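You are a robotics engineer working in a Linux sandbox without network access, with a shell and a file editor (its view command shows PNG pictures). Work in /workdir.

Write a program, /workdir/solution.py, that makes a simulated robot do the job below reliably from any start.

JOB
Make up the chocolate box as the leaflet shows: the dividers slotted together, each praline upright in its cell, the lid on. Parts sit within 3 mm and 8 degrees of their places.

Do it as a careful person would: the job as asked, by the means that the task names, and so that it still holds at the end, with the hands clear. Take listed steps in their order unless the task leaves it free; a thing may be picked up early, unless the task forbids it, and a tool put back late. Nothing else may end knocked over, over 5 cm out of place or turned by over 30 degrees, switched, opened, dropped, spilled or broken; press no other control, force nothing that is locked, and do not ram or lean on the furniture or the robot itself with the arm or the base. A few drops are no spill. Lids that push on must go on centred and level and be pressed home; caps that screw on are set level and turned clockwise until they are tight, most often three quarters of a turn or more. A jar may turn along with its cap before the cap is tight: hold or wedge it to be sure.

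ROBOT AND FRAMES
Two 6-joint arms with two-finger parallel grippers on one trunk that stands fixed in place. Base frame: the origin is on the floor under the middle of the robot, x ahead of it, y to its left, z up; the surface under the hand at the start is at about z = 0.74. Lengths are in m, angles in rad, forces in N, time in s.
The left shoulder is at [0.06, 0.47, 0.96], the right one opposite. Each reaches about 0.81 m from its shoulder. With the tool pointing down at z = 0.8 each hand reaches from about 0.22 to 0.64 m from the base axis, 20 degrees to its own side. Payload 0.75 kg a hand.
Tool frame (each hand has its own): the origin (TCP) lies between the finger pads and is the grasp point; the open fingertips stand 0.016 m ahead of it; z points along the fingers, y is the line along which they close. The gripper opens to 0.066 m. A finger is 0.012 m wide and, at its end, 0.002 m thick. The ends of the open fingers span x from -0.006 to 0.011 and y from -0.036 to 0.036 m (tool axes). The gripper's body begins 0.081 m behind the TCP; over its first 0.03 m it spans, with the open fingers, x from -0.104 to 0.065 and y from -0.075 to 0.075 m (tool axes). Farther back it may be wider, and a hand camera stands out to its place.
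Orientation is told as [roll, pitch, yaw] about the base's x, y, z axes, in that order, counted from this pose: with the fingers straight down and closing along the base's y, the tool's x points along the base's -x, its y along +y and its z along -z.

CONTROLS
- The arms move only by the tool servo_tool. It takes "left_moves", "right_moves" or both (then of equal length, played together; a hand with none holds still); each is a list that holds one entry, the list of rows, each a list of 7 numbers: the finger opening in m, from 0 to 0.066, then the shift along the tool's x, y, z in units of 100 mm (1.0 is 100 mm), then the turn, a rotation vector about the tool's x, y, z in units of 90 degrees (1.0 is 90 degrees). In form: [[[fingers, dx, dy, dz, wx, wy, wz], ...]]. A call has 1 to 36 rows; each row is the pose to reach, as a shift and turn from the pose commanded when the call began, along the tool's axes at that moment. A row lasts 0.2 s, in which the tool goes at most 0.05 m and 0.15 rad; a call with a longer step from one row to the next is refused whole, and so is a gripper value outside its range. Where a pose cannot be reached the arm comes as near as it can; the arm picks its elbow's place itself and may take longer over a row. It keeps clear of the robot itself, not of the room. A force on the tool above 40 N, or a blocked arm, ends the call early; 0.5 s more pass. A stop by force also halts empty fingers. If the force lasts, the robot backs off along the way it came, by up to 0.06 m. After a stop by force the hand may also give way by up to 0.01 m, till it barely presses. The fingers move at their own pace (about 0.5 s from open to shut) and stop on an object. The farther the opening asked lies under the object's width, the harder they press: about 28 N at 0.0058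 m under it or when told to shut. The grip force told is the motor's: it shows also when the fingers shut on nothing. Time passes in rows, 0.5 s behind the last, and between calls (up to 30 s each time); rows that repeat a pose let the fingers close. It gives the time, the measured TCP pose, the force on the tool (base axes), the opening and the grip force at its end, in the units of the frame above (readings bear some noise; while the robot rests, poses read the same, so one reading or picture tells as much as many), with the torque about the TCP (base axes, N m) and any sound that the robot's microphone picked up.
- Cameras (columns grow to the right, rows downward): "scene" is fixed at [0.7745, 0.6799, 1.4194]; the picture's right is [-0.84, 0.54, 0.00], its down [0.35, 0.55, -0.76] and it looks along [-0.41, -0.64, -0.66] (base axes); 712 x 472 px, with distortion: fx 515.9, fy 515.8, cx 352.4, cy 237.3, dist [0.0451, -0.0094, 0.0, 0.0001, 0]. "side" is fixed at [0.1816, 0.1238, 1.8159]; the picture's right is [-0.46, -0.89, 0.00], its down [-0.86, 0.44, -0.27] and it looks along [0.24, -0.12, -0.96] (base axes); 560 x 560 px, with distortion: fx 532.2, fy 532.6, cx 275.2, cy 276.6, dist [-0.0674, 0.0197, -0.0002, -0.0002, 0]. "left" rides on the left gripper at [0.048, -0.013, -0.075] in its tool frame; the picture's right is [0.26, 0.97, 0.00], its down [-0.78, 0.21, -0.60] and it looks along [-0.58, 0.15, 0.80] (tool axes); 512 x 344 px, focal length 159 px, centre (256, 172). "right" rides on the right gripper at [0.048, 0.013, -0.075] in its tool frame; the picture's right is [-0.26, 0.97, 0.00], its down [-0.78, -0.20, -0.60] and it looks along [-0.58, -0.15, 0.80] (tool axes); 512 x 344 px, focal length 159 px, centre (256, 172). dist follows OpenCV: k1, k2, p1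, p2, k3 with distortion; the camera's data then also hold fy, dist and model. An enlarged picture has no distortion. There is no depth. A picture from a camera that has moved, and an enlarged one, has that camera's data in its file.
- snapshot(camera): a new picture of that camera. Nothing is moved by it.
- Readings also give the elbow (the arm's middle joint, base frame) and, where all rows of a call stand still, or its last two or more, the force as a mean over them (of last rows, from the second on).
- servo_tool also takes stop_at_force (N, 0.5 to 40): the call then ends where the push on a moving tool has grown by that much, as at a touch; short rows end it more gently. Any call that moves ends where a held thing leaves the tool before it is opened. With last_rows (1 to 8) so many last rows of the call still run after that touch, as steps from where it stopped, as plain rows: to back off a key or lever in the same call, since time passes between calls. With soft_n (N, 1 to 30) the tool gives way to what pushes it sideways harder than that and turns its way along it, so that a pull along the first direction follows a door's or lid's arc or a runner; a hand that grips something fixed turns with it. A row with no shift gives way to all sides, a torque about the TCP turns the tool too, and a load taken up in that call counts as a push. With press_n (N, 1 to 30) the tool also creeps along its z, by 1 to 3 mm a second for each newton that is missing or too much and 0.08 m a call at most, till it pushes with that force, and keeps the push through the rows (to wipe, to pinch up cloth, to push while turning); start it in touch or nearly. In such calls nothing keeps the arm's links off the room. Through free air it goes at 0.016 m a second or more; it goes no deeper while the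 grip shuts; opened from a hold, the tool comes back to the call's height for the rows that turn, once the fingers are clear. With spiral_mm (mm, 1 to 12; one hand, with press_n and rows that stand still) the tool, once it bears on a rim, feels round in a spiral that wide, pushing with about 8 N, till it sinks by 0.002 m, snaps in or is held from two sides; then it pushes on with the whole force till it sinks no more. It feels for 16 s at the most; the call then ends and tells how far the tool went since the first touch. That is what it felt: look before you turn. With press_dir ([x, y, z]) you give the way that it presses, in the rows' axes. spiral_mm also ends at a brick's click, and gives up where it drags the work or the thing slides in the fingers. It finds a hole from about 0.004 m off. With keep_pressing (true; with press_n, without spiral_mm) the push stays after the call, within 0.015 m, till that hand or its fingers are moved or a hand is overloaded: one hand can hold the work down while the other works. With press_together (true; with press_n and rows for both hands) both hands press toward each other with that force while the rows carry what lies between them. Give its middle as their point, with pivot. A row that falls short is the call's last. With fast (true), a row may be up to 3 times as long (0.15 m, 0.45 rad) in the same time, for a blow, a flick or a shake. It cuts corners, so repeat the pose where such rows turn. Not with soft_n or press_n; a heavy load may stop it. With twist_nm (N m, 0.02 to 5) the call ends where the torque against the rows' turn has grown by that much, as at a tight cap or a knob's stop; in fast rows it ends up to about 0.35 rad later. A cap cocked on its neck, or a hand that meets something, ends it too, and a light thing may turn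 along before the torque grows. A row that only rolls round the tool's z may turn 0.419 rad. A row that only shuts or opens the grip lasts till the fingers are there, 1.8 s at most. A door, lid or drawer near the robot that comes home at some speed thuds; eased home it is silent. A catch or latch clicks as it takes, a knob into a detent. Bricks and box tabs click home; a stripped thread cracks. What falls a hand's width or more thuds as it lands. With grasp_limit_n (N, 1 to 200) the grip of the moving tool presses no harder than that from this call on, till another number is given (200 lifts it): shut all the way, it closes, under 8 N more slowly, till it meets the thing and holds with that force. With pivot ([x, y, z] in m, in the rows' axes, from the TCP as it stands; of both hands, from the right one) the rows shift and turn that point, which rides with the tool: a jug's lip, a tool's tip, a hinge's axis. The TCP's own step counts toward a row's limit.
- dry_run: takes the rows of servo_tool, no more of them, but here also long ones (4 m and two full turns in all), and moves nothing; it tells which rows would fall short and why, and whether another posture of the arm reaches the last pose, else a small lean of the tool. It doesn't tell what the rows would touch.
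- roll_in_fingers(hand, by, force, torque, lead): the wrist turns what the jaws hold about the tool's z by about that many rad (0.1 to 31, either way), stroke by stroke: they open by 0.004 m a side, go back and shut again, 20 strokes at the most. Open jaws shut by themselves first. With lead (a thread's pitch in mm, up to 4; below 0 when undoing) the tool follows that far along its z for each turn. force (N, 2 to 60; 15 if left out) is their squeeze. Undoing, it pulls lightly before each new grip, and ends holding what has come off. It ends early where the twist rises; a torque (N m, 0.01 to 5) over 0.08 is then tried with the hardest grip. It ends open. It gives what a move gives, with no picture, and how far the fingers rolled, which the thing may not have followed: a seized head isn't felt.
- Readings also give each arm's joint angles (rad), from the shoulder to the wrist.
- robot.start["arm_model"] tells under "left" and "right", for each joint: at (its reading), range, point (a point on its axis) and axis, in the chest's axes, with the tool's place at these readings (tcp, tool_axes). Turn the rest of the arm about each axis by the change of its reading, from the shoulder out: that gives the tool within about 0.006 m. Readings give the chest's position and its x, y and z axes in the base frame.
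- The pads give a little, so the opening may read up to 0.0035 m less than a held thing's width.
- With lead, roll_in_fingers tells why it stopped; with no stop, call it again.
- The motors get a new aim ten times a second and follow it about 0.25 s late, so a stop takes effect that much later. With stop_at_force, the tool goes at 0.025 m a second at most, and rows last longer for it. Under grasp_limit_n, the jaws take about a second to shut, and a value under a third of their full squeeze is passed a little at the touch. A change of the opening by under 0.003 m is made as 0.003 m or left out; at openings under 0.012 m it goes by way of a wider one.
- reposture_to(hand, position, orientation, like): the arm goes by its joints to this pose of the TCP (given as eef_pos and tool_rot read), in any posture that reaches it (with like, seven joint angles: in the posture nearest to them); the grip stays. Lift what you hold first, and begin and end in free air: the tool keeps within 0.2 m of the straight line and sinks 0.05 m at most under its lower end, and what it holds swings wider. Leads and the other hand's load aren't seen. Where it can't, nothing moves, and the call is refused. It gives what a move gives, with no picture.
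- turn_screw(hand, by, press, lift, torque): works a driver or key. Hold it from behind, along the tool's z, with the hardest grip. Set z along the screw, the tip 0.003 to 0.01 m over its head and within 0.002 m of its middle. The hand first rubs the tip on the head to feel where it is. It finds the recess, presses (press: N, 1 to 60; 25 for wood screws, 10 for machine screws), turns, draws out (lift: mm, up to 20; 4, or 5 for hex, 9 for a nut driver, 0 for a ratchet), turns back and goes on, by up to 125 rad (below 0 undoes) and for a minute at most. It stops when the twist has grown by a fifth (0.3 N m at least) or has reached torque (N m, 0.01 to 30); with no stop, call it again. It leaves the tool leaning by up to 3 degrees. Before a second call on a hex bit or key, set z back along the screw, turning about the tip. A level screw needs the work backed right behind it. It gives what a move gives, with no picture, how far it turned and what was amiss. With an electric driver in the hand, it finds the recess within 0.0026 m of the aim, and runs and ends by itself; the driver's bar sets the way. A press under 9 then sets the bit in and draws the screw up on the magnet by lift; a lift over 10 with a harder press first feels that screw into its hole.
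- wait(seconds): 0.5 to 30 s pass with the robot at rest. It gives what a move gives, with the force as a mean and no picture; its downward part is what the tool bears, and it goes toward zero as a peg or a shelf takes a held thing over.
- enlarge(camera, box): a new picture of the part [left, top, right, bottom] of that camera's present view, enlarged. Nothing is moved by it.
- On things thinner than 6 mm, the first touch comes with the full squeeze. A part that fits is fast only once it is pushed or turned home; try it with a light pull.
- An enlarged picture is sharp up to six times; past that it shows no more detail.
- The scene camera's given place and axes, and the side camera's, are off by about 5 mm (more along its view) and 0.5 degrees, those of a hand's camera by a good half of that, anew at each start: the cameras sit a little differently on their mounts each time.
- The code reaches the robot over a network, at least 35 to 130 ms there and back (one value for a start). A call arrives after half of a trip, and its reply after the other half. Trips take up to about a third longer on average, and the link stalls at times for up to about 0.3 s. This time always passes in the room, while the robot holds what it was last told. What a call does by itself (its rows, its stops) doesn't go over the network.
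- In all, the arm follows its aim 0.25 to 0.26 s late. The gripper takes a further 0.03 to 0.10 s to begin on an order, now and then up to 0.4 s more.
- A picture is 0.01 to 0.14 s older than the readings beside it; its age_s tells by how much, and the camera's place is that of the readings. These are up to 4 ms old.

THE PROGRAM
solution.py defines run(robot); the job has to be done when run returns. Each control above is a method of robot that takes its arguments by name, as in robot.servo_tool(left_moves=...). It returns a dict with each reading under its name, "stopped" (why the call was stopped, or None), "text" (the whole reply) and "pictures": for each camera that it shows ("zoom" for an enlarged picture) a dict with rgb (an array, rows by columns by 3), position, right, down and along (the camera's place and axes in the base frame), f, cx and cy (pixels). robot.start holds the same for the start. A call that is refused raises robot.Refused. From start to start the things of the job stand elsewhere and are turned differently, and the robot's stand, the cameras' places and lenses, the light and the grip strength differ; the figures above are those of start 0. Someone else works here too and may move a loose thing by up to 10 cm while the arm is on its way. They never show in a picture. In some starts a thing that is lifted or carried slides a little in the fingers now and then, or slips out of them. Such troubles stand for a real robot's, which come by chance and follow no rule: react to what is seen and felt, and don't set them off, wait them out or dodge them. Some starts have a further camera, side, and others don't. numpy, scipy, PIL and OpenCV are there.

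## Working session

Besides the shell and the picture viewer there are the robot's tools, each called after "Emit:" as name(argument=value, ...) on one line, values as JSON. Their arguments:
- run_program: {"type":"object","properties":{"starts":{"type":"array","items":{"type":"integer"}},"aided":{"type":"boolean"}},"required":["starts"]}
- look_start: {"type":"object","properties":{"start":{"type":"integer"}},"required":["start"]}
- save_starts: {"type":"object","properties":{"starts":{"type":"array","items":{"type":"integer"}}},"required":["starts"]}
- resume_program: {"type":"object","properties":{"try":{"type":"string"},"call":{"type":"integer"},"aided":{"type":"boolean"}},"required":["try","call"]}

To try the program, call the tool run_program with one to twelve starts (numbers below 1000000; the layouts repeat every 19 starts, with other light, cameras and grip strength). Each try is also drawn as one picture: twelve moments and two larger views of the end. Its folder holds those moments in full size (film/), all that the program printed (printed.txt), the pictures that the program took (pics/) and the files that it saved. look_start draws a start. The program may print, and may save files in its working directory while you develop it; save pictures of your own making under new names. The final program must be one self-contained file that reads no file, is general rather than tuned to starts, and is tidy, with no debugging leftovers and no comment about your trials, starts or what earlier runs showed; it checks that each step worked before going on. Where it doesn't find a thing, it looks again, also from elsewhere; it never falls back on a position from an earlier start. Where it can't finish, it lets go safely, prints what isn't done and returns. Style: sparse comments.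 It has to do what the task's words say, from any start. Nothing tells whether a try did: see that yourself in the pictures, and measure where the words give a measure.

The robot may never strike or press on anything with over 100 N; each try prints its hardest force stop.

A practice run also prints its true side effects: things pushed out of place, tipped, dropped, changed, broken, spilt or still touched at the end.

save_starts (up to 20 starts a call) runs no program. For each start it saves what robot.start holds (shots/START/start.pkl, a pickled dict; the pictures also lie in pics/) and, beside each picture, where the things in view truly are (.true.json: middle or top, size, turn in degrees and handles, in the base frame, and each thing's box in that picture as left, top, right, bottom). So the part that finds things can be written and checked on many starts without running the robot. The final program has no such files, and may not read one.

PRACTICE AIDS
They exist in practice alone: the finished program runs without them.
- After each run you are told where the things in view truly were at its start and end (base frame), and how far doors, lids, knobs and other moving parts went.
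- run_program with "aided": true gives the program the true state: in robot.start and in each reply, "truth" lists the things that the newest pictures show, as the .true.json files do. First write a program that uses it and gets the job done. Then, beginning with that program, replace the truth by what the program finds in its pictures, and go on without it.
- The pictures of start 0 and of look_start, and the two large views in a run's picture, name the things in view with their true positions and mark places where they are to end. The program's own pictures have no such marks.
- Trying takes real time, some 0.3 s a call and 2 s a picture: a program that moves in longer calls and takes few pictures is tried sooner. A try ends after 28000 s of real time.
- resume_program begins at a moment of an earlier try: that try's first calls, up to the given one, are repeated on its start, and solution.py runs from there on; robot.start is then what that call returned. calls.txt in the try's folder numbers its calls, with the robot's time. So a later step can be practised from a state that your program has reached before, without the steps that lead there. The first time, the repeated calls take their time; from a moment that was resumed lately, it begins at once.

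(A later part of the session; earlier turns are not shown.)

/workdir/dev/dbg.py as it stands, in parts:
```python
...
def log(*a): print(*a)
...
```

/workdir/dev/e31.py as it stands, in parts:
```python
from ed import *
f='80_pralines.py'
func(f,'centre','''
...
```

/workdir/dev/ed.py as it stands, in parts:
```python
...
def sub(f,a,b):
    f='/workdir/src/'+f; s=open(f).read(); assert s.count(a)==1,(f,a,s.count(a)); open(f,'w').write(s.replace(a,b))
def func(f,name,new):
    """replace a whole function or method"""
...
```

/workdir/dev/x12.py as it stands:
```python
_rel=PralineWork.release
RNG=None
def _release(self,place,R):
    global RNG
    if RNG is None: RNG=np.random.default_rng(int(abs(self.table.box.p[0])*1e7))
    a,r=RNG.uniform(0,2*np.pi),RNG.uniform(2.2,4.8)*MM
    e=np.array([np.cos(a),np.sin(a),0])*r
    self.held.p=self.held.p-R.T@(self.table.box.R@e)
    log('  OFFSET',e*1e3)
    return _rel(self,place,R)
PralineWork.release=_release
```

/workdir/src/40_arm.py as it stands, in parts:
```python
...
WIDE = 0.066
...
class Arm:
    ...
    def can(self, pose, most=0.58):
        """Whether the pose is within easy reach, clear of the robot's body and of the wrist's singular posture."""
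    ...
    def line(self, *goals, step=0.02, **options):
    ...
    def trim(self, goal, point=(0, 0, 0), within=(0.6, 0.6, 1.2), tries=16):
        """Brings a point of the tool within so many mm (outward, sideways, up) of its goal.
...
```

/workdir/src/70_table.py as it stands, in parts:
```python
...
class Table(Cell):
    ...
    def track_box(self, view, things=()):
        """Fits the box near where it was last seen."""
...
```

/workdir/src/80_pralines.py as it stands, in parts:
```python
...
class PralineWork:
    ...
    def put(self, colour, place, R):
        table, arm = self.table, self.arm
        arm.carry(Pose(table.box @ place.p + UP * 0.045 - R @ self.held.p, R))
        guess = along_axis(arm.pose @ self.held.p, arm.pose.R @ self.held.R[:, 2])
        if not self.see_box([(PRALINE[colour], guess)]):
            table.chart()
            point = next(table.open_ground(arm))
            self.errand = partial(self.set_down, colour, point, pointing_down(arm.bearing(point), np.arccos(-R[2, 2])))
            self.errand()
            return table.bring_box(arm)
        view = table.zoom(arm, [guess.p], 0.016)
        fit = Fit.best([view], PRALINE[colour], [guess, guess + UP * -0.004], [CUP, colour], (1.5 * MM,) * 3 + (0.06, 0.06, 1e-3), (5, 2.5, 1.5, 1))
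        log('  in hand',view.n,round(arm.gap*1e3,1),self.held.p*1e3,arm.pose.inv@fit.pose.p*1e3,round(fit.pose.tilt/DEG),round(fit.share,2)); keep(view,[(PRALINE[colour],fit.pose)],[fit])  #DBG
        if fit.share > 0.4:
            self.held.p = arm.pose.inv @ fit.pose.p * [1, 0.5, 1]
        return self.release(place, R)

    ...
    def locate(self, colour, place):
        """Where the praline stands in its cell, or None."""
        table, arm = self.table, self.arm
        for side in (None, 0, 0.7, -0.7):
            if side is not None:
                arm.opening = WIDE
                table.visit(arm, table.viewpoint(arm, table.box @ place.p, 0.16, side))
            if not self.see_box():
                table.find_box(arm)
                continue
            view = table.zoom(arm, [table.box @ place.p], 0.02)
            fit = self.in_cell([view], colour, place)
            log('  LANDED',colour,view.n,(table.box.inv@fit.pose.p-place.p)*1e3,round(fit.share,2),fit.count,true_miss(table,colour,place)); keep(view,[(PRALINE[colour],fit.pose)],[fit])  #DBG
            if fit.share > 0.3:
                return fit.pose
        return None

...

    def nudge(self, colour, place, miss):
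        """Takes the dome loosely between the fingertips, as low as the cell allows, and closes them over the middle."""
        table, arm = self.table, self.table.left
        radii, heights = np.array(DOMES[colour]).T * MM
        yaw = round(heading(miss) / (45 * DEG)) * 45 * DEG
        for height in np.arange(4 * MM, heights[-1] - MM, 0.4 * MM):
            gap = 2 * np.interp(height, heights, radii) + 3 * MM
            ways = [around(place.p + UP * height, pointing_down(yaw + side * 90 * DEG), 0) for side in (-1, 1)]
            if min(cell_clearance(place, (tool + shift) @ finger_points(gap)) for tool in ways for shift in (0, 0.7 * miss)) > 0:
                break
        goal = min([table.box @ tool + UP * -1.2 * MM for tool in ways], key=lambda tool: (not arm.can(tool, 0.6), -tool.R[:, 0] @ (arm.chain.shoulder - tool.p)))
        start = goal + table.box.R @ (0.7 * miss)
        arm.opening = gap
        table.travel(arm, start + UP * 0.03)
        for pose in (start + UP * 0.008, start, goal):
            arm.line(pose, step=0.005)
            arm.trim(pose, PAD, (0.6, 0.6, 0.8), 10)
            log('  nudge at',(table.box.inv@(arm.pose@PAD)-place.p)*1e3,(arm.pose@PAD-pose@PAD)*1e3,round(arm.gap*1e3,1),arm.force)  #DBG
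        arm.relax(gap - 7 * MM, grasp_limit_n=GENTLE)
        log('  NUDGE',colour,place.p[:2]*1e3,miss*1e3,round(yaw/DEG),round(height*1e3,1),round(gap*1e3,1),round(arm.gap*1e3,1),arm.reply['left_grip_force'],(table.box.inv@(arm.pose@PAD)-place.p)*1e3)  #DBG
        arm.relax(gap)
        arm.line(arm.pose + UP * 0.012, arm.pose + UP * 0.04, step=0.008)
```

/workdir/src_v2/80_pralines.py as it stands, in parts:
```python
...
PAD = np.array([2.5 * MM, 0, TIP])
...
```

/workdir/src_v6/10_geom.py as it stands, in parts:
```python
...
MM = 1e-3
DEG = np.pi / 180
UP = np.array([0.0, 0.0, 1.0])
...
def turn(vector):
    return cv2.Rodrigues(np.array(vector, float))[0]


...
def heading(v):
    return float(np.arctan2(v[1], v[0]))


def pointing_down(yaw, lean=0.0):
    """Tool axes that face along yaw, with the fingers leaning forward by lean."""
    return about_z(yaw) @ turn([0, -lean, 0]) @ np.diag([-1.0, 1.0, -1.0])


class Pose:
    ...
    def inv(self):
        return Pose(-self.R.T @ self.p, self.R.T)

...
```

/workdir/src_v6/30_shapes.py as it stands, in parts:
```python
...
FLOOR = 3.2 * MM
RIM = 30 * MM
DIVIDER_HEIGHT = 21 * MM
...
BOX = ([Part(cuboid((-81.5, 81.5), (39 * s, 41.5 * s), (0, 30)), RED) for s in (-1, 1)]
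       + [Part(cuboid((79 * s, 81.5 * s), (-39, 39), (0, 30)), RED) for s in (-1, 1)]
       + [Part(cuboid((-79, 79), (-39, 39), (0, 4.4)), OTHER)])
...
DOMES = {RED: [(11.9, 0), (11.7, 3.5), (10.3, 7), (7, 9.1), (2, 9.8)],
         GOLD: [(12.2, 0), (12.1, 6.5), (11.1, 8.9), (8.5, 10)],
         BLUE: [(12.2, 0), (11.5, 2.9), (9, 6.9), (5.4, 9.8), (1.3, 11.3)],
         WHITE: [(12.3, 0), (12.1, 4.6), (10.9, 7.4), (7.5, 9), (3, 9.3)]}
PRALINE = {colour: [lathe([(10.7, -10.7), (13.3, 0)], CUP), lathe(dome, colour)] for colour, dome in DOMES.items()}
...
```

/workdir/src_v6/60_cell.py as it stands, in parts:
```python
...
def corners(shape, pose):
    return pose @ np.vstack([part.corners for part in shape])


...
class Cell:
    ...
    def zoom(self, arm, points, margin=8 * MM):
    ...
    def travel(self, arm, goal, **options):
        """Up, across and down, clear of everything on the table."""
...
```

```bash
cd /workdir/dev; python3 n1.py 031 | grep -v "^112" | grep -E "<<<|END|sd" | cut -c1-200; python3 n1.py 031 | grep -v "^112" | grep -c gap;  grep -v "trim\|watch\|examine\|take\|opened\|gripped" ../runs/031_start112/log.txt | awk '/STEP the pralines/{p=1} p' | cut -c1-170 | head -120
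```

```text
108 END [1.  2.5 1.  1.1 0.9 1.9 1.7 1.6] [7.3 6.6 4.6 6.7 5.1 5.7 4.5 6.8] rounds 3 squared 0
109 c 2 (20.0, -20.0) true [-2.6 -1.7] seen [-2.8 -1.3] -> [0.2 2.3] [0.2 2.6] tilt 0.0 yaw -135.0 h 8.8 gap [25.3, 18.8, 0.0] hand [0.1 0.3] dz [0.2 0.2 0.2] shorts [0.0, 0.0, 0.0] <<<
109 c 2 (20.0, -20.0) true [0.2 2.3] seen [0.2 2.6] -> [1.1 2.1] [0.4 2.5] tilt 0.0 yaw 90.0 h 8.0 gap [25.9, 18.8, 0.2] hand [-2.2  1.5] dz [-0.4 -0.5  0.4 -0.4  1.9  2. ] shorts [-1.0, -2.0, -1.0] <
109 c 2 (-20.0, 20.0) true [-2.3  2.7] seen [-2.2  2.8] -> [-1.2  2.9] [-1.8  2.8] tilt 0.0 yaw 135.0 h 8.8 gap [25.3, 17.4, 0.1] hand [-6.8  2.5] dz [-0.5  6.5  6.4] shorts [-1.0, -2.0, -1.0] <<<
109 c 2 (-20.0, 20.0) true [-1.2  2.9] seen [-1.8  2.8] -> [-2.2  2.8] [-1.1  2.1] tilt 0.0 yaw 135.0 h 8.8 gap [25.3, 19.4, 0.1] hand [-1.1  0.4] dz [-0.2 -0.1  0.4] shorts [-1.0, -2.0, -1.0] <<<
109 END [1.6 1.1 0.9 0.4 1.8 0.1 3.6 1.2] [5.5 5.6 5.2 7.  5.3 6.1 4.7 5.5] rounds 4 squared 0
110 c 2 (20.0, -20.0) true [-3.1 -4.1] seen [-2.4 -4.2] -> [-2.1 -3.1] [-2.2 -2.8] tilt 0.0 yaw -135.0 h 8.8 gap [25.3, 18.9, 0.8] hand [-1.3 -1.1] dz [-0.7  1.2  1.3] shorts [0.0, 1.0, -2.0] <<<
110 c 2 (20.0, -20.0) true [-2.1 -3.1] seen [-2.2 -2.8] -> [-2.1 -1.7] [-1.8 -1.1] tilt 0.0 yaw -135.0 h 8.8 gap [25.3, 18.4, 0.0] hand [-1.5 -0.5] dz [-0.   1.1  1.4] shorts [0.0, 1.0, -2.0] <<<
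110 END [0.9 2.7 1.  1.3 0.9 0.4 0.4 1.5] [8.  4.1 5.7 4.6 4.7 4.2 3.7 6.6] rounds 3 squared 0
111 c 2 (20.0, -20.0) true [ 0.3 -4.7] seen [ 0.2 -4.5] -> [ 1.2 -3.9] [ 0.9 -3.9] tilt 0.0 yaw -90.0 h 8.8 gap [25.3, 18.9, 1.0] hand [-0.6 -2.3] dz [0.3 1.4 1.2] shorts [-1.0, 0.0, 0.0] <<<
111 c 2 (20.0, -20.0) true [ 1.2 -3.9] seen [ 0.9 -3.9] -> [ 2.3 -2.7] [ 1.3 -2.5] tilt 0.0 yaw -90.0 h 8.8 gap [25.3, 17.1, 0.1] hand [-1.1  0.3] dz [0.7 0.7 1.3] shorts [0.0, 0.0, 0.0] <<<
111 c 2 (20.0, -20.0) true [ 2.3 -2.7] seen [ 1.3 -2.5] -> [-2.6  1.4] [-2.8  1.1] tilt 0.0 yaw -45.0 h 8.8 gap [25.3, 24.3, 3.7] hand [-1.4  0.2] dz [ 0.4  1.  -0.6] shorts [0.0, 0.0, 0.0] <<<
111 END [2.1 0.8 2.6 0.8 2.  0.6 1.5 1.8] [6.2 5.2 5.8 6.3 5.1 4.8 5.2 5.7] rounds 5 squared 0
113 c 1 (60.0, -20.0) true [-1.3  1.3] seen [-2.2  1.8] -> [-3.5  1.5] [-3.4  2.1] tilt 0.0 yaw 135.0 h 6.4 gap [24.1, 17.9, 4.2] hand [-0.1  0.6] dz [-0.4  0.1  0.1] shorts [1.0, 1.0, 1.0] <<<
113 c 2 (20.0, -20.0) true [-1.8  2.9] seen [-1.5  3.6] -> [-2.6  3.5] [-2.1  3.2] tilt 0.0 yaw 135.0 h 8.0 gap [25.9, 17.9, 0.1] hand [-3.9  1.9] dz [0.3 2.7 2.6] shorts [1.0, 1.0, 1.0] <<<
113 c 3 (-20.0, -20.0) true [0.2 2.5] seen [-0.4  2.4] -> [-1.   2.3] [-0.6  1.1] tilt 0.0 yaw 90.0 h 4.8 gap [23.6, 21.8, 2.3] hand [-0.5  0.9] dz [-0.1  0.7  0.7] shorts [1.0, 1.0, 1.0] <<<
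113 c 4 (20.0, 20.0) true [ 2.6 -3.2] seen [ 2.8 -2.5] -> [ 4.3 -6.2] [ 4.5 -5.5] tilt 0.0 yaw -45.0 h 7.6 gap [23.9, 16.8, 1.1] hand [-2.5  0.1] dz [-0.1  2.9  2.8] shorts [1.0, 1.0, 1.0] <<<
113 c 2 (-20.0, 20.0) true [ 1.1 -5.6] seen [ 1.5 -4.8] -> [ 1.3 -5.3] [ 1.4 -4.5] tilt 0.0 yaw -90.0 h 8.8 gap [25.3, 19.9, 0.7] hand [-2.7  0.5] dz [0.3 2.4 2.3] shorts [1.0, 1.0, 1.0] <<<
113 c 1 (-60.0, 20.0) true [2.9 2. ] seen [2.6 2.5] -> [1.5 2. ] [2.  2.5] tilt 0.0 yaw 45.0 h 8.0 gap [20.5, 12.9, 0.2] hand [-2.5  4.1] dz [-0.3  3.2  3.2] shorts [1.0, 1.0, 1.0] <<<
113 c 2 (20.0, -20.0) true [-2.6  3.5] seen [-2.1  3.2] -> [-1.7  4. ] [-1.9  3.4] tilt 0.0 yaw 135.0 h 8.0 gap [25.9, 19.3, 0.5] hand [-1.8  1. ] dz [0.4 2.9 2.7] shorts [0.0, 0.0, -1.0] <<<
113 c 2 (-20.0, 20.0) true [ 1.3 -5.3] seen [ 1.4 -4.5] -> [ 0.3 -3.6] [ 0.1 -3.8] tilt 0.0 yaw -90.0 h 8.8 gap [25.3, 18.5, 0.8] hand [-2.8 -2.7] dz [-0.5  1.   1.1] shorts [0.0, 0.0, -1.0] <<<
113 c 1 (-60.0, 20.0) true [1.5 2. ] seen [2.  2.5] -> [1.  2.8] [1.3 2.2] tilt 0.0 yaw 45.0 h 8.0 gap [20.5, 16.5, 5.7] hand [0.1 0.3] dz [-0.2  1.1  0.5] shorts [0.0, 0.0, -1.0] <<<
113 END [0.3 0.6 2.8 2.  0.3 1.6 1.9 3.8] [7.5 6.2 5.5 5.9 5.8 5.2 4.5 6.3] rounds 4 squared 1
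1 48 48 sd [0.42 0.49] max [1.01 1.02] share [0.47 0.53 0.66] | nudges [3.68 1.63 1.67]
2 48 37 sd [0.43 0.46] max [1.07 1.1 ] share [0.02 0.03 0.5 ] | nudges [3.7  3.97 2.7 ]
3 48 47 sd [0.53 0.86] max [1.03 1.99] share [0.32 0.43 0.54] | nudges [3.64 1.55 1.71]
4 48 45 sd [0.38 0.52] max [0.79 1.18] share [0.16 0.28 0.56] | nudges [4.28 2.38 2.2 ]
49
STEP the pralines 439.8
PACK 1 [ 60.  -20.   14.2] 2.8 [array([-97.,  15.]), array([-30.,  15.])]
  in hand 127 24.1 [ 1.99  0.   17.1 ] [ 2.61 -0.26 16.49] 2 0.81
  OFFSET [2.84 3.45 0.  ]
  release 12.6 [-0.19  0.47 13.15] [-1.5 -2.9  3.1]
  LANDED 1 129 [2.25 4.24 0.14] 0.64 55 ('TRUE', ([2.7, 4.1], 0), [0, 0, 0])
PACK 2 [ 20.  -20.   14.2] 2.2 [array([-67.,   5.]), array([-45.,   5.])]
  in hand 132 24.8 [ 1.75  0.   16.29] [ 2.62 -0.1  14.81] 2 0.93
  OFFSET [-1.78  2.96  0.  ]
  release 12.5 [-0.05 -0.21 13.87] [ 0.6  1.8 -1.2]
  LANDED 2 134 [-1.76  1.96  0.06] 0.78 74 ('TRUE', ([-2.5, 2.0], 0), [0, 0, 0])
PACK 3 [-20.  -20.   14.2] 1.8 [array([-82.,   5.]), array([-45.,   5.])]
  in hand 137 24.4 [ 2.81  0.   16.41] [ 0.78  0.17 15.4 ] 2 0.71
  OFFSET [-1.37  3.54  0.  ]
  release 12.1 [ 0.14  0.68 13.  ] [ 1.4  2.4 -2.1]
  LANDED 3 139 [-1.27  3.39  0.01] 0.42 47 ('TRUE', ([-1.7, 4.0], 0), [0, 0, 0])
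PACK 4 [-60.  -20.   14.2] 2.2 [array([-52.,   0.]), array([-45.,   0.])]
  in hand 142 24.4 [ 2.34  0.   16.61] [ 2.59  0.31 16.35] 1 0.76
  OFFSET [ 1.65 -1.94  0.  ]
  release 12.9 [-0.32 -0.46 14.12] [-3.3 -9.3  2.8]
  LANDED 4 144 [ 1.85 -2.6   0.24] 0.79 73 ('TRUE', ([1.1, -2.4], 0), [0, 0, 0])
PACK 3 [60.  20.  14.2] 3.3 [array([-97.,  10.]), array([-360.,   10.])]
  in hand 147 24.0 [ 2.07  0.   16.44] [ 3.11 -0.08 18.72] 2 0.71
  OFFSET [-1.66  3.45  0.  ]
  release 15.2 [-0.51 -0.12 16.86] [ 0.  -0.5 -1.9]
  LANDED 3 149 [-2.75  3.64  0.06] 0.54 64 ('TRUE', ([-3.9, 3.5], 0), [0, 0, 0])
PACK 4 [20.  20.  14.2] 2.2 [array([-97.,   0.]), array([-45.,   0.])]
  in hand 152 24.4 [ 2.13  0.   16.82] [ 0.96  0.07 16.09] 2 0.93
  OFFSET [1.55 2.88 0.  ]
  release 16.2 [ 0.61 -0.04 16.98] [ 3.  10.4 -1.7]
  LANDED 4 154 [1.3  3.73 0.1 ] 0.7 62 ('TRUE', ([0.6, 4.0], 0), [0, 0, 0])
PACK 2 [-20.   20.   14.2] 2.0 [array([-82.,   0.]), array([-90.,   0.])]
  in hand 157 24.6 [ 1.64  0.   16.71] [ 2.09  0.02 16.31] 2 0.85
  OFFSET [-2.68  0.09  0.  ]
  release 10.1 [ 0.21 -0.11  9.67] [ 3.1  6.8 -6.7]
  LANDED 2 159 [-2.65  0.3   0.03] 0.69 61 ('TRUE', ([-3.1, 0.2], 0), [0, 0, 0])
PACK 1 [-60.   20.   14.2] 2.1 [array([-82.,   0.]), array([-45.,   0.])]
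  in hand 162 24.4 [ 2.86  0.   16.43] [ 3.02  0.17 16.57] 3 0.8
  OFFSET [-4.4   1.27  0.  ]
  release 15.7 [-0.21  0.11 15.95] [ 0.3  0.9 -1.6]
  LANDED 1 164 [-4.98  1.41  0.13] 0.7 74 ('TRUE', ([-4.8, 1.1], 0), [0, 0, 0])
STEP checking the filling 445.5
  fit: hand <[ 10.7 -56.2  78.8] [   0.4 -179.6    1. ]> place <[ 0.2 -0.1  0.2] [ 0.5  0.1 -0.2]> 0.99 256 [ 1.5 -2.2  4.3]
 SQUARE <[ 0.2 -0.1  0.2] [ 0.5  0.1 -0.2]> ('TRUE', ([17.5, -18.0], 0), [0, 0, 0])
  fit: hand <[ 10.9 -54.7  77.8] [   0.4 -179.6    3.6]> place <[ 0.3 -0.2  0.2] [ 2.5  0.2 -0.2]> 0.98 274 [  5.4 -10.5  -4.1]
 SQUARE <[ 0.3 -0.2  0.2] [ 2.5  0.2 -0.2]> ('TRUE', ([22.6, -15.9], 0), [0, 0, 0])
  fit: hand <[ 11.7 -56.   78.6] [   2.  -179.7    1.5]> place <[ 0.7 -0.4  0.2] [ 1.  -0.1 -0.9]> 0.98 263 [-6.1 10.7  1.5]
 SQUARE <[ 0.7 -0.4  0.2] [ 1.  -0.1 -0.9]> ('TRUE', ([18.3, -16.0], 0), [0, 0, 0])
 CELL 1 171 172 [ 60. -20.] [2.77 4.24 0.01] 0.6 80 ('TRUE', ([2.6, 4.1], 0), [0, 0, 0])
 CELL 2 171 172 [ 20. -20.] [-1.81  2.09  0.07] 0.5 59 ('TRUE', ([-2.5, 2.0], 0), [0, 0, 0])
 CELL 3 171 172 [-20. -20.] [-1.7   3.48 -0.15] 0.57 86 ('TRUE', ([-1.7, 4.0], 0), [0, 0, 0])
 CELL 4 171 172 [-60. -20.] [ 1.62 -2.72 -0.02] 0.57 93 ('TRUE', ([1.1, -2.4], 0), [0, 0, 0])
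 CELL 3 171 172 [60. 20.] [-3.55  4.51  0.23] 0.5 68 ('TRUE', ([-3.9, 3.5], 0), [0, 0, 0])
 CELL 4 171 172 [20. 20.] [ 1.28  3.74 -0.07] 0.52 72 ('TRUE', ([0.6, 4.0], 0), [0, 0, 0])
 CELL 2 171 172 [-20.  20.] [-1.66 -0.56 -0.02] 0.33 32 ('TRUE', ([-3.0, 0.2], 0), [0, 0, 0])
 CELL 1 171 172 [-60.  20.] [-4.6   1.   -0.17] 0.55 68 ('TRUE', ([-4.8, 1.1], 0), [0, 0, 0])
  nudge at [ 2.04  2.4  14.75] [ 0.5   0.31 -0.05] 20.4 [ 1.3 -1.4 -0.7]
  nudge at [1.99 2.87 6.98] [0.07 0.09 0.18] 20.4 [-2.6  4.6  5.1]
  nudge at [-0.36  0.37  6.88] [-0.2  -0.47  0.08] 20.6 [-5.7 10.1  2.3]
  NUDGE 1 [ 60. -20.] [2.77 4.24 0.  ] 45 8.0 20.5 16.9 4.6 [-0.68 -0.04  7.09]
  nudge at [-1.07  1.15 15.49] [0.22 0.3  0.69] 26.0 [ 1.5 -1.2 -1.2]
  nudge at [-1.48  1.48  6.4 ] [ 0.07 -0.2  -0.4 ] 26.0 [ 0.7 -1.9  3.8]
  nudge at [-0.07 -0.05  6.64] [ 0.07 -0.04 -0.16] 26.0 [-0.7 -0.5 -2.2]
  NUDGE 2 [ 20. -20.] [-1.81  2.09  0.  ] 135 8.0 25.9 24.3 4.6 [-0.07 -0.05  6.74]
  nudge at [-1.44  2.07 13.18] [ 0.44 -0.09  0.78] 24.8 [-5.2 10.3  6.3]
STOP left stopped in row 2 (left hand): the held thing left the tool; the commanded pose is now the measured one [ 6.3 -9.2 -0.7] 736.5 <[316.6  16.3 774.9] [ 35.2 176.  
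anchor left [-0.  -0.2 -0.4 -0.   0.2 -0. ] [[-0.1, -0.1, -0.3, 0.1, -0.0, -0.0], [-0.0, 0.1, 0.2, -0.2, 0.1, -0.1]] None
  fit: hand <[ 10.2 -55.8  75.9] [  -3.  -179.8   -2.2]> place <[0.5 0.9 0.2] [-0.9  0.1  2.1]> 0.68 168 [ 1.6 -1.9  3.9]
 SQUARE <[0.5 0.9 0.2] [-0.9  0.1  2.1]> ('TRUE', ([-8.9, -19.1], 39), [0, 0, 3])
  fit: hand <[  9.7 -53.7  77.7] [   0.3 -179.8    0.1]> place <[0.2 0.8 0.2] [ 0.3  0.2 -0.1]> 0.99 264 [ 5.7 -9.8 -4.2]
 SQUARE <[0.2 0.8 0.2] [ 0.3  0.2 -0.1]> ('TRUE', ([19.9, -20.0], 0), [0, 0, 3])
  fit: hand <[  8.7 -55.8  77.3] [   1.3 -179.9   -1.8]> place <[0.4 0.6 0.3] [-0.8  0.1 -0.8]> 0.98 255 [-5.5 11.   1.3]
 SQUARE <[0.4 0.6 0.3] [-0.8  0.1 -0.8]> ('TRUE', ([18.4, -16.0], 0), [0, 0, 3])
 CELL 1 179 180 [ 60. -20.] [-0.45  1.05 -0.01] 0.65 86 ('TRUE', ([-0.1, 0.1], 0), [0, 0, 3])
 CELL 2 179 180 [ 20. -20.] [-0.99 -4.86  0.01] 0.03 4 ('TRUE', ([-28.8, 0.9], 39), [0, 0, 3])
 CELL 3 179 180 [-20. -20.] [-0.08  2.68  0.26] 0.32 56 ('TRUE', ([-1.6, 3.9], 0), [0, 0, 3])
 CELL 4 179 180 [-60. -20.] [ 1.76 -2.72 -0.04] 0.56 95 ('TRUE', ([1.8, -3.9], 0), [0, 0, 3])
 CELL 3 179 180 [60. 20.] [-3.36  3.54  0.12] 0.44 59 ('TRUE', ([-3.1, 3.4], 0), [0, 0, 3])
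 CELL 4 179 180 [20. 20.] [ 1.22  3.72 -0.04] 0.49 68 ('TRUE', ([1.1, 2.8], 0), [0, 0, 3])
 CELL 2 179 180 [-20.  20.] [-1.23 -0.02  0.09] 0.35 32 ('TRUE', ([-2.2, -0.2], 0), [0, 0, 3])
 CELL 1 179 180 [-60.  20.] [-4.59  0.92 -0.19] 0.63 78 ('TRUE', ([-4.0, 0.5], 0), [0, 0, 3])
  nudge at [-0.18  1.49 11.09] [ 0.41  0.04 -0.51] 24.0 [ 0.8 -2.   3.8]
  nudge at [0.39 1.68 4.42] [0.02 0.49 0.82] 24.0 [ 1.4 -2.2 -1. ]
  nudge at [0.41 0.19 3.84] [-0.33  0.31  0.24] 23.8 [-4.4  8.5  5.1]
  NUDGE 3 [-20. -20.] [-0.08  2.68  0.  ] 90 4.8 23.6 23.1 3.1 [0.37 0.09 3.94]
  nudge at [ 1.72 -2.34 14.6 ] [ 0.23  0.62 -0.2 ] 23.7 [-2.4  6.  -1.7]
STOP left stopped in row 1 (left hand): the held thing left the tool; the commanded pose is now the measured one [ 1.1 -2.7  0.1] 788.9 <[334.3 -15.4 777.7] [ -36.  -176.
anchor left [ 0.   0.  -0.1 -0.   0.3  0. ] [[-0.1, -0.0, -0.0, 0.1, -0.1, 0.0], [-0.0, -0.0, 0.2, -0.2, -0.2, -0.1]] None
  fit: hand <[  9.1 -54.7  77.6] [ -21.6 -178.6   -1.7]> place <[-0.7  0.5  0.3] [-1.   0.1 13.9]> 0.99 237 [ 0.8 -2.2  4.2]
 SQUARE <[-0.7  0.5  0.3] [-1.   0.1 13.9]> ('TRUE', ([-22.7, -18.8], 0), [9, 0, 14])
  squared 0.001 <[-0.6 -0.   0.4] [ 0.  -0.1 -0. ]>
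  fit: hand <[ 11.2 -53.7  77.6] [   0.2 -179.7    0.4]> place <[0.1 0.4 0.2] [0.5 0.1 0.5]> 1.0 258 [  5.7 -11.3  -4.6]
 SQUARE <[0.1 0.4 0.2] [0.5 0.1 0.5]> ('TRUE', ([-22.6, -19.0], 0), [6, -3, 0])
  fit: hand <[  9.9 -53.8  77.4] [   4.3 -179.8    0. ]> place <[0.4 0.5 0.2] [ 0.1  0.1 -2.5]> 0.97 264 [  6.6 -10.3  -3.9]
 SQUARE <[0.4 0.5 0.2] [ 0.1  0.1 -2.5]> ('TRUE', ([19.1, -19.1], 0), [6, -3, 0])
  fit: hand <[ 10.5 -55.3  76.5] [ -10.1 -179.4   -1.5]> place <[-0.9  0.5  0.2] [-0.9  0.2  6.3]> 0.64 166 [-5.6 10.7  0.9]
 SQUARE <[-0.9  0.5  0.2] [-0.9  0.2  6.3]> ('TRUE', ([-10.7, -11.1], 47), [6, -3, 0])
  squared 0.0 <[-0.6 -2.9 -4.1] [-0.5  0.1  0.1]>
  fit: hand <[  4.8 -58.8  78. ] [ -16.9 -179.    -0.7]> place <[-0.6  0.9  0.3] [-0.6  0.1  9.7]> 0.86 221 [  7.5 -14.6  -3.3]
 SQUARE <[-0.6  0.9  0.3] [-0.6  0.1  9.7]> ('TRUE', ([-12.0, -12.9], 50), [10, 4, 6])
  squared 0.0 <[-0.6 -3.3 -4.1] [-0.4  0.2  0.2]>
  fit: hand <[  4.5 -61.   77.6] [ 15.8 179.3   1.5]> place <[-0.6  0.1  0.3] [-1.  -0.   8.8]> 0.87 225 [  7.4 -13.8  -3.8]
 SQUARE <[-0.6  0.1  0.3] [-1.  -0.   8.8]> ('TRUE', ([-13.1, -13.5], 50), [9, 3, 6])
  squared 0.0 <[-0.2 -2.4 -4. ] [-0.4  0.1  0.2]>
 CELL 1 193 194 [ 60. -20.] [0.03 2.46 0.11] 0.69 95 ('TRUE', ([0.5, 2.6], 0), [12, 3, 7])
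 CELL 2 193 194 [ 20. -20.] [ 1.6  -4.18  0.01] 0.02 4 ('TRUE', ([-38.6, 2.4], 0), [12, 3, 7])
 CELL 3 193 194 [-20. -20.] [0.58 1.7  0.  ] 0.6 113 ('TRUE', ([1.4, 2.4], 0), [12, 3, 7])
 CELL 4 193 194 [-60. -20.] [-1.16 -4.35  0.13] 0.18 30 ('TRUE', ([-6.0, -5.6], 0), [12, 3, 7])
 CELL 3 193 194 [60. 20.] [-1.68  5.7   0.1 ] 0.47 64 ('TRUE', ([-2.1, 5.1], 0), [12, 3, 7])
 CELL 4 193 194 [20. 20.] [ 1.45  4.59 -0.14] 0.55 84 ('TRUE', ([1.2, 5.2], 0), [12, 3, 7])
 CELL 2 193 194 [-20.  20.] [-3.18  0.98  0.01] 0.37 32 ('TRUE', ([-3.0, 1.3], 0), [12, 3, 7])
 CELL 1 193 194 [-60.  20.] [-3.4   2.64 -0.19] 0.58 65 ('TRUE', ([-3.3, 3.1], 0), [12, 3, 7])
  nudge at [ 0.33  1.2  12.15] [ 0.33  0.5  -0.65] 24.1 [ 3.4 -5.7 -6.2]
  nudge at [-0.45  1.21  4.26] [ 0.66 -0.2  -0.54] 24.1 [-4.1  4.9  2.8]
  nudge at [-0.49  0.28  4.37] [-0.04 -0.57 -0.43] 24.1 [-2.9  3.1  3.3]
  NUDGE 1 [ 60. -20.] [0.03 2.46 0.  ] 90 6.0 24.4 20.6 4.9 [-0.02  0.3   4.37]
  nudge at [-0.77  4.08 14.19] [-0.27  0.32 -0.61] 17.4 [-0.1  0.7 -5.5]
  nudge at [-1.71  4.17  7.39] [ 0.07 -0.56  0.59] 17.4 [-1.8  3.9  2.3]
  nudge at [0.19 0.53 7.49] [-0.56 -0.06  0.69] 17.4 [-1.4  2.  -1. ]
  NUDGE 3 [60. 20.] [-1.68  5.7   0.  ] 90 8.0 18.3 15.1 3.9 [0.09 0.45 7.58]
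```

```bash
cd /workdir/dev; cat > e32.py <<'E'
from ed import *
f='80_pralines.py'
func(f,'nudge','''
    def nudge(self, colour, place, miss):
        """Pushes a praline inward with the back of one finger; the hand leans so that the other stays above the box."""
        table, arm = self.table, self.table.left
        out = np.sign(miss) * (np.abs(miss) == np.abs(miss).max())
        foot = place.p + miss - out * (miss @ out)
        top = RIM if (np.abs(foot + out * 0.02)[:2] > [0.075, 0.035]).any() else FLOOR + DIVIDER_HEIGHT
        touching = max(radius + 1.5 + 0.72 * (height - 6) for radius, height in DOMES[colour] if height > 6)
        ways = [(turn(np.cross(out, UP) * 12 * DEG) @ pointing_down(heading(out) + side * np.pi / 2), PAD + [0, side * WIDE / 2, 0]) for side in (-1, 1)]

        def tool(distance, height):
            return table.box @ Pose(foot + (out * distance + UP * height) * MM - R @ tip, R)

        R, tip = max(ways, key=lambda way: (arm.can(table.box @ Pose(foot - way[0] @ way[1], way[0]), 0.6),
                                            (table.box.R @ way[0])[:, 0] @ (arm.chain.shoulder - table.box.p)))
        table.travel(arm, tool(18, 45))
        if not self.see_box(arm):
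            return
        for pose, within, tries in ((tool(18, (top - place.p[2]) / MM + 3), 0.5, 12), (tool(18, 6), 1, 3), (tool(touching + 1.5, 6), 9, 0), (tool(touching + 0.3, 6), 0.6, 6)):
            arm.line(pose, step=0.004)
            arm.trim(pose, tip, (within, within, 1), tries)
            log('  nudge at',(table.box.inv@(arm.pose@tip)-foot)*1e3,[((table.box.inv@(arm.pose@tip)-foot)@out*1e3).round(1)],((arm.pose@tip-pose@tip)*1e3)[1:],arm.force)  #DBG
        log('  NUDGE',colour,place.p[:2]*1e3,miss*1e3,round(heading(out)/DEG),round(touching,1),0,0,0,((table.box.inv@(arm.pose@tip)-foot)@out*1e3-touching).round(1),0)  #DBG
        arm.line(tool(touching + 2, 14), tool(touching + 2, 50), step=0.008)
''')
func(f,'see_box','''
    def see_box(self, arm, things=()):
        table = self.table
        fit = table.track_box(table.zoom(arm, corners(BOX, table.box)), things)
        if fit.share > 0.5:
            table.box = fit.pose
        return fit.share > 0.5
''')
sub(f,"self.see_box([(PRALINE[colour], guess)])","self.see_box(arm, [(PRALINE[colour], guess)])")
sub(f,"if not self.see_box():","if not self.see_box(arm):")
E
PYTHONPATH=. python3 e32.py; cat > t_n.py <<'E'
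from dbg import *
out=np.array([0,1.,0])
for side in(-1,1):
    R=turn(np.cross(out,UP)*12*DEG)@pointing_down(heading(out)+side*np.pi/2); tip=PAD+[0,side*WIDE/2,0]; other=PAD-[0,side*WIDE/2,0]
    print(side,(R@other-R@tip)*1e3,R[:,2])
print({c:max(r+1.5+.72*(h-6) for r,h in d if h>6) for c,d in DOMES.items()})
E
python3 t_n.py; cd ..; python3 build.py dev dev/x12.py
```

```text
-1 [ 0.   64.56 13.72] [ 0.    0.21 -0.98]
1 [ 0.   64.56 13.72] [ 0.    0.21 -0.98]
{1: 12.520000000000001, 2: 14.687999999999999, 3: 11.148, 4: 13.408000000000001}
2217 lines
```

```bash
cd /workdir/dev; cat > e33.py <<'E'
from ed import *
f='80_pralines.py'
sub(f,"(tool(18, 6), 1, 3), (tool(touching + 1.5, 6), 9, 0), (tool(touching + 0.3, 6), 0.6, 6)):","(tool(18, 6), 1, 3), (tool(touching + 0.8, 6), 0.6, 6)):")
E
PYTHONPATH=. python3 e33.py; cd ..; python3 build.py dev dev/x12.py
```

```text
2217 lines
```

Emit:
run_program(starts=[109,110,111,112,113,114], aided=true)

```text
start 109: the program ran to its end; ended at 1148 s after 1006 calls; force stops 0; side effects: none; picture: runs/032_start109/film.png
truly, at the start (base frame, m): chocolate box middle [0.506, 0.0, 0.755], turned 168.0 degrees; long divider middle [0.562, 0.222, 0.756], turned -90.0 degrees; short divider middle [0.491, 0.301, 0.756], turned -90.0 degrees; short divider middle [0.492, 0.181, 0.756], turned -90.0 degrees; short divider middle [0.427, 0.171, 0.756], turned -90.0 degrees; red praline middle [0.3, -0.305, 0.754], turned 68.0 degrees; gold praline middle [0.547, -0.299, 0.756], turned 96.0 degrees; blue praline middle [0.496, -0.467, 0.757], turned -166.0 degrees; white praline middle [0.578, -0.218, 0.756], turned 145.0 degrees; blue praline middle [0.448, -0.289, 0.757], turned -24.0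 degrees; white praline middle [0.461, -0.398, 0.756], turned 42.0 degrees; gold praline middle [0.301, -0.25, 0.753], turned -170.0 degrees; red praline middle [0.337, -0.193, 0.756], turned 91.0 degrees; chocolate box lid middle [0.411, 0.367, 0.765], turned 84.0 degrees; chocolate box parts board middle [0.459, -0.333, 0.743], turned -91.0 degrees; chocolate box parts board middle [0.447, 0.241, 0.746], turned -90.0 degrees
truly, at the end (base frame, m): chocolate box middle [0.313, -0.003, 0.755], turned 90.0 degrees; long divider middle [0.313, -0.002, 0.753], turned -90.0 degrees; short divider middle [0.313, 0.037, 0.754], turned 180.0 degrees; short divider middle [0.313, -0.003, 0.753], turned 180.0 degrees; short divider middle [0.313, -0.042, 0.753], turned 180.0 degrees; red praline middle [0.292, -0.063, 0.753], turned 106.0 degrees; gold praline middle [0.332, 0.019, 0.753], turned 125.0 degrees; blue praline middle [0.291, 0.058, 0.754], turned -121.0 degrees; white praline middle [0.291, 0.016, 0.753], turned -107.0 degrees; blue praline middle [0.33, -0.022, 0.754], turned -10.0 degrees; white praline middle [0.331, -0.062, 0.753], turned 72.0 degrees; gold praline middle [0.293, -0.02, 0.753], turned -135.0 degrees; red praline middle [0.334, 0.058, 0.753], turned 90.0 degrees; chocolate box lid middle [0.312, -0.002, 0.776], turned 90.0 degrees; chocolate box parts board middle [0.459, -0.333, 0.743], turned -91.0 degrees; chocolate box parts board middle [0.443, 0.242, 0.746], turned -90.0 degrees
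The chocolate box is made up.

start 110: the program ran to its end; ended at 1120 s after 998 calls; force stops 0; side effects: none; picture: runs/032_start110/film.png
truly, at the start (base frame, m): chocolate box middle [0.475, 0.146, 0.755], turned -54.0 degrees; long divider middle [0.563, 0.42, 0.756], turned -90.0 degrees; short divider middle [0.493, 0.5, 0.756], turned -90.0 degrees; short divider middle [0.493, 0.38, 0.756], turned -90.0 degrees; short divider middle [0.428, 0.37, 0.756], turned -90.0 degrees; red praline middle [0.454, -0.141, 0.756], turned -175.0 degrees; gold praline middle [0.516, -0.061, 0.756], turned -81.0 degrees; blue praline middle [0.473, -0.265, 0.757], turned 0.0 degrees; white praline middle [0.429, -0.269, 0.756], turned -166.0 degrees; blue praline middle [0.345, -0.084, 0.757], turned -169.0 degrees; white praline middle [0.567, -0.066, 0.756], turned -76.0 degrees; gold praline middle [0.314, 0.015, 0.752], turned 179.0 degrees; red praline middle [0.411, 0.004, 0.754], turned -44.0 degrees; chocolate box lid middle [0.35, 0.44, 0.765], turned -90.0 degrees; chocolate box parts board middle [0.429, -0.145, 0.743], turned -91.0 degrees; chocolate box parts board middle [0.448, 0.44, 0.746], turned -90.0 degrees
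truly, at the end (base frame, m): chocolate box middle [0.348, 0.088, 0.755], turned -46.0 degrees; long divider middle [0.347, 0.088, 0.753], turned -45.0 degrees; short divider middle [0.319, 0.117, 0.754], turned -136.0 degrees; short divider middle [0.348, 0.088, 0.754], turned 47.0 degrees; short divider middle [0.376, 0.06, 0.754], turned 44.0 degrees; red praline middle [0.32, 0.143, 0.753], turned -147.0 degrees; gold praline middle [0.35, 0.115, 0.753], turned -57.0 degrees; blue praline middle [0.377, 0.088, 0.754], turned 14.0 degrees; white praline middle [0.405, 0.06, 0.753], turned -150.0 degrees; blue praline middle [0.291, 0.119, 0.754], turned -140.0 degrees; white praline middle [0.318, 0.088, 0.753], turned -46.0 degrees; gold praline middle [0.348, 0.057, 0.753], turned 134.0 degrees; red praline middle [0.377, 0.029, 0.753], turned -123.0 degrees; chocolate box lid middle [0.347, 0.088, 0.776], turned -46.0 degrees; chocolate box parts board middle [0.448, 0.44, 0.746], turned -90.0 degrees; chocolate box parts board middle [0.429, -0.145, 0.743], turned -91.0 degrees
The chocolate box is made up.

start 111: the program ran to its end; ended at 1023 s after 963 calls; force stops 0; side effects: none; picture: runs/032_start111/film.png
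truly, at the start (base frame, m): chocolate box middle [0.522, 0.086, 0.755], turned 147.0 degrees; long divider middle [0.551, 0.313, 0.756], turned -99.0 degrees; short divider middle [0.494, 0.403, 0.756], turned -99.0 degrees; short divider middle [0.475, 0.285, 0.756], turned -99.0 degrees; short divider middle [0.409, 0.285, 0.756], turned -99.0 degrees; red praline middle [0.496, -0.109, 0.756], turned -31.0 degrees; gold praline middle [0.403, -0.293, 0.756], turned 30.0 degrees; blue praline middle [0.426, -0.34, 0.757], turned -130.0 degrees; white praline middle [0.308, -0.102, 0.756], turned -29.0 degrees; blue praline middle [0.448, -0.207, 0.757], turned 30.0 degrees; white praline middle [0.52, -0.225, 0.756], turned -176.0 degrees; gold praline middle [0.528, -0.271, 0.756], turned 79.0 degrees; red praline middle [0.574, -0.297, 0.756], turned 78.0 degrees; chocolate box lid middle [0.382, 0.475, 0.765], turned -135.0 degrees; chocolate box parts board middle [0.455, -0.225, 0.743], turned -87.0 degrees; chocolate box parts board middle [0.44, 0.351, 0.746], turned -99.0 degrees
truly, at the end (base frame, m): chocolate box middle [0.319, 0.026, 0.755], turned 90.0 degrees; long divider middle [0.319, 0.026, 0.753], turned -90.0 degrees; short divider middle [0.319, 0.026, 0.753], turned 0.0 degrees; short divider middle [0.318, 0.066, 0.753], turned -180.0 degrees; short divider middle [0.319, -0.015, 0.753], turned -180.0 degrees; red praline middle [0.298, -0.035, 0.753], turned -30.0 degrees; gold praline middle [0.339, 0.047, 0.753], turned 46.0 degrees; blue praline middle [0.336, 0.006, 0.754], turned -95.0 degrees; white praline middle [0.34, -0.033, 0.753], turned -44.0 degrees; blue praline middle [0.299, 0.084, 0.754], turned 105.0 degrees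; white praline middle [0.298, 0.045, 0.753], turned -175.0 degrees; gold praline middle [0.3, 0.007, 0.753], turned 94.0 degrees; red praline middle [0.342, 0.086, 0.753], turned 123.0 degrees; chocolate box lid middle [0.319, 0.027, 0.776], turned 90.0 degrees; chocolate box parts board middle [0.446, 0.35, 0.746], turned -99.0 degrees; chocolate box parts board middle [0.455, -0.225, 0.743], turned -87.0 degrees
The chocolate box is made up.

start 112: the program ran to its end; ended at 924 s after 813 calls; force stops 0; side effects: none; picture: runs/032_start112/film.png
truly, at the start (base frame, m): chocolate box middle [0.468, 0.045, 0.755], turned -76.0 degrees; long divider middle [0.515, 0.275, 0.756], turned -90.0 degrees; short divider middle [0.444, 0.354, 0.756], turned -90.0 degrees; short divider middle [0.445, 0.234, 0.756], turned -90.0 degrees; short divider middle [0.38, 0.223, 0.756], turned -90.0 degrees; red praline middle [0.391, -0.405, 0.756], turned -91.0 degrees; gold praline middle [0.355, -0.149, 0.756], turned 134.0 degrees; blue praline middle [0.391, -0.323, 0.757], turned 24.0 degrees; white praline middle [0.269, -0.178, 0.756], turned -49.0 degrees; blue praline middle [0.501, -0.304, 0.757], turned -111.0 degrees; white praline middle [0.466, -0.378, 0.756], turned -84.0 degrees; gold praline middle [0.523, -0.177, 0.756], turned -111.0 degrees; red praline middle [0.454, -0.213, 0.756], turned -31.0 degrees; chocolate box lid middle [0.373, 0.399, 0.765], turned 83.0 degrees; chocolate box parts board middle [0.396, -0.278, 0.743], turned -93.0 degrees; chocolate box parts board middle [0.4, 0.294, 0.746], turned -90.0 degrees
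truly, at the end (base frame, m): chocolate box middle [0.294, 0.025, 0.755], turned -68.0 degrees; long divider middle [0.293, 0.025, 0.753], turned -68.0 degrees; short divider middle [0.308, -0.012, 0.753], turned 22.0 degrees; short divider middle [0.278, 0.062, 0.753], turned 22.0 degrees; short divider middle [0.293, 0.025, 0.753], turned 23.0 degrees; red praline middle [0.288, 0.088, 0.753], turned -23.0 degrees; gold praline middle [0.304, 0.052, 0.753], turned 151.0 degrees; blue praline middle [0.321, 0.015, 0.754], turned 63.0 degrees; white praline middle [0.334, -0.024, 0.753], turned -41.0 degrees; blue praline middle [0.252, 0.073, 0.754], turned -16.0 degrees; white praline middle [0.27, 0.035, 0.753], turned -32.0 degrees; gold praline middle [0.285, 0.0, 0.753], turned -113.0 degrees; red praline middle [0.297, -0.039, 0.753], turned 7.0 degrees; chocolate box lid middle [0.294, 0.026, 0.776], turned 112.0 degrees; chocolate box parts board middle [0.397, 0.294, 0.746], turned -90.0 degrees; chocolate box parts board middle [0.396, -0.278, 0.743], turned -93.0 degrees
The chocolate box is made up.

start 113: the program ran to its end; ended at 1082 s after 930 calls; force stops 0; side effects: none; picture: runs/032_start113/film.png
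truly, at the start (base frame, m): chocolate box middle [0.489, 0.163, 0.755], turned 78.0 degrees; long divider middle [0.556, 0.431, 0.756], turned -89.0 degrees; short divider middle [0.484, 0.509, 0.756], turned -89.0 degrees; short divider middle [0.487, 0.389, 0.756], turned -89.0 degrees; short divider middle [0.422, 0.378, 0.756], turned -89.0 degrees; red praline middle [0.383, -0.045, 0.756], turned 37.0 degrees; gold praline middle [0.434, -0.232, 0.756], turned 74.0 degrees; blue praline middle [0.53, -0.025, 0.757], turned 117.0 degrees; white praline middle [0.469, -0.028, 0.756], turned -58.0 degrees; blue praline middle [0.322, 0.029, 0.75], turned -91.0 degrees; white praline middle [0.333, -0.275, 0.756], turned 135.0 degrees; gold praline middle [0.557, -0.154, 0.756], turned -17.0 degrees; red praline middle [0.443, 0.01, 0.75], turned 117.0 degrees; chocolate box lid middle [0.34, 0.374, 0.765], turned -101.0 degrees; chocolate box parts board middle [0.423, -0.144, 0.743], turned -91.0 degrees; chocolate box parts board middle [0.441, 0.448, 0.746], turned -89.0 degrees
truly, at the end (base frame, m): chocolate box middle [0.361, 0.084, 0.755], turned 150.0 degrees; long divider middle [0.361, 0.084, 0.753], turned -29.0 degrees; short divider middle [0.362, 0.084, 0.753], turned -119.0 degrees; short divider middle [0.326, 0.103, 0.753], turned 60.0 degrees; short divider middle [0.396, 0.064, 0.753], turned 60.0 degrees; red praline middle [0.32, 0.132, 0.753], turned 53.0 degrees; gold praline middle [0.353, 0.111, 0.753], turned 105.0 degrees; blue praline middle [0.389, 0.091, 0.754], turned 135.0 degrees; white praline middle [0.336, 0.077, 0.753], turned -45.0 degrees; blue praline middle [0.301, 0.097, 0.754], turned 86.0 degrees; white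 praline middle [0.425, 0.073, 0.753], turned 165.0 degrees; gold praline middle [0.368, 0.057, 0.753], turned 15.0 degrees; red praline middle [0.405, 0.036, 0.753], turned 86.0 degrees; chocolate box lid middle [0.361, 0.083, 0.776], turned -30.0 degrees; chocolate box parts board middle [0.433, 0.448, 0.746], turned -89.0 degrees; chocolate box parts board middle [0.423, -0.144, 0.743], turned -91.0 degrees
The chocolate box is made up.

start 114: the program ran to its end; ended at 999 s after 853 calls; force stops 0; side effects: none; picture: runs/032_start114/film.png
truly, at the start (base frame, m): chocolate box middle [0.457, 0.015, 0.755], turned -112.0 degrees; long divider middle [0.558, 0.287, 0.756], turned -102.0 degrees; short divider middle [0.507, 0.38, 0.756], turned -102.0 degrees; short divider middle [0.482, 0.263, 0.756], turned -102.0 degrees; short divider middle [0.416, 0.267, 0.756], turned -102.0 degrees; red praline middle [0.374, -0.179, 0.756], turned -118.0 degrees; gold praline middle [0.29, -0.151, 0.753], turned -178.0 degrees; blue praline middle [0.31, -0.217, 0.757], turned -153.0 degrees; white praline middle [0.507, -0.338, 0.756], turned 77.0 degrees; blue praline middle [0.583, -0.221, 0.757], turned -34.0 degrees; white praline middle [0.521, -0.279, 0.756], turned 93.0 degrees; gold praline middle [0.326, -0.328, 0.756], turned 179.0 degrees; red praline middle [0.418, -0.289, 0.756], turned 136.0 degrees; chocolate box lid middle [0.354, 0.351, 0.765], turned -102.0 degrees; chocolate box parts board middle [0.456, -0.265, 0.743], turned -77.0 degrees; chocolate box parts board middle [0.45, 0.331, 0.746], turned -102.0 degrees
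truly, at the end (base frame, m): chocolate box middle [0.312, 0.029, 0.755], turned -91.0 degrees; long divider middle [0.312, 0.029, 0.753], turned -91.0 degrees; short divider middle [0.311, 0.029, 0.753], turned -1.0 degrees; short divider middle [0.312, 0.069, 0.753], turned 180.0 degrees; short divider middle [0.311, -0.011, 0.754], turned -179.0 degrees; red praline middle [0.333, 0.088, 0.753], turned -104.0 degrees; gold praline middle [0.29, 0.009, 0.753], turned 129.0 degrees; blue praline middle [0.33, 0.008, 0.754], turned -152.0 degrees; white praline middle [0.331, -0.033, 0.753], turned 106.0 degrees; blue praline middle [0.292, 0.087, 0.754], turned 41.0 degrees; white praline middle [0.292, 0.047, 0.753], turned 107.0 degrees; gold praline middle [0.332, 0.049, 0.753], turned -169.0 degrees; red praline middle [0.291, -0.03, 0.753], turned 152.0 degrees; chocolate box lid middle [0.312, 0.029, 0.776], turned -91.0 degrees; chocolate box parts board middle [0.445, 0.332, 0.746], turned -102.0 degrees; chocolate box parts board middle [0.456, -0.265, 0.743], turned -77.0 degrees
The chocolate box is made up.
```

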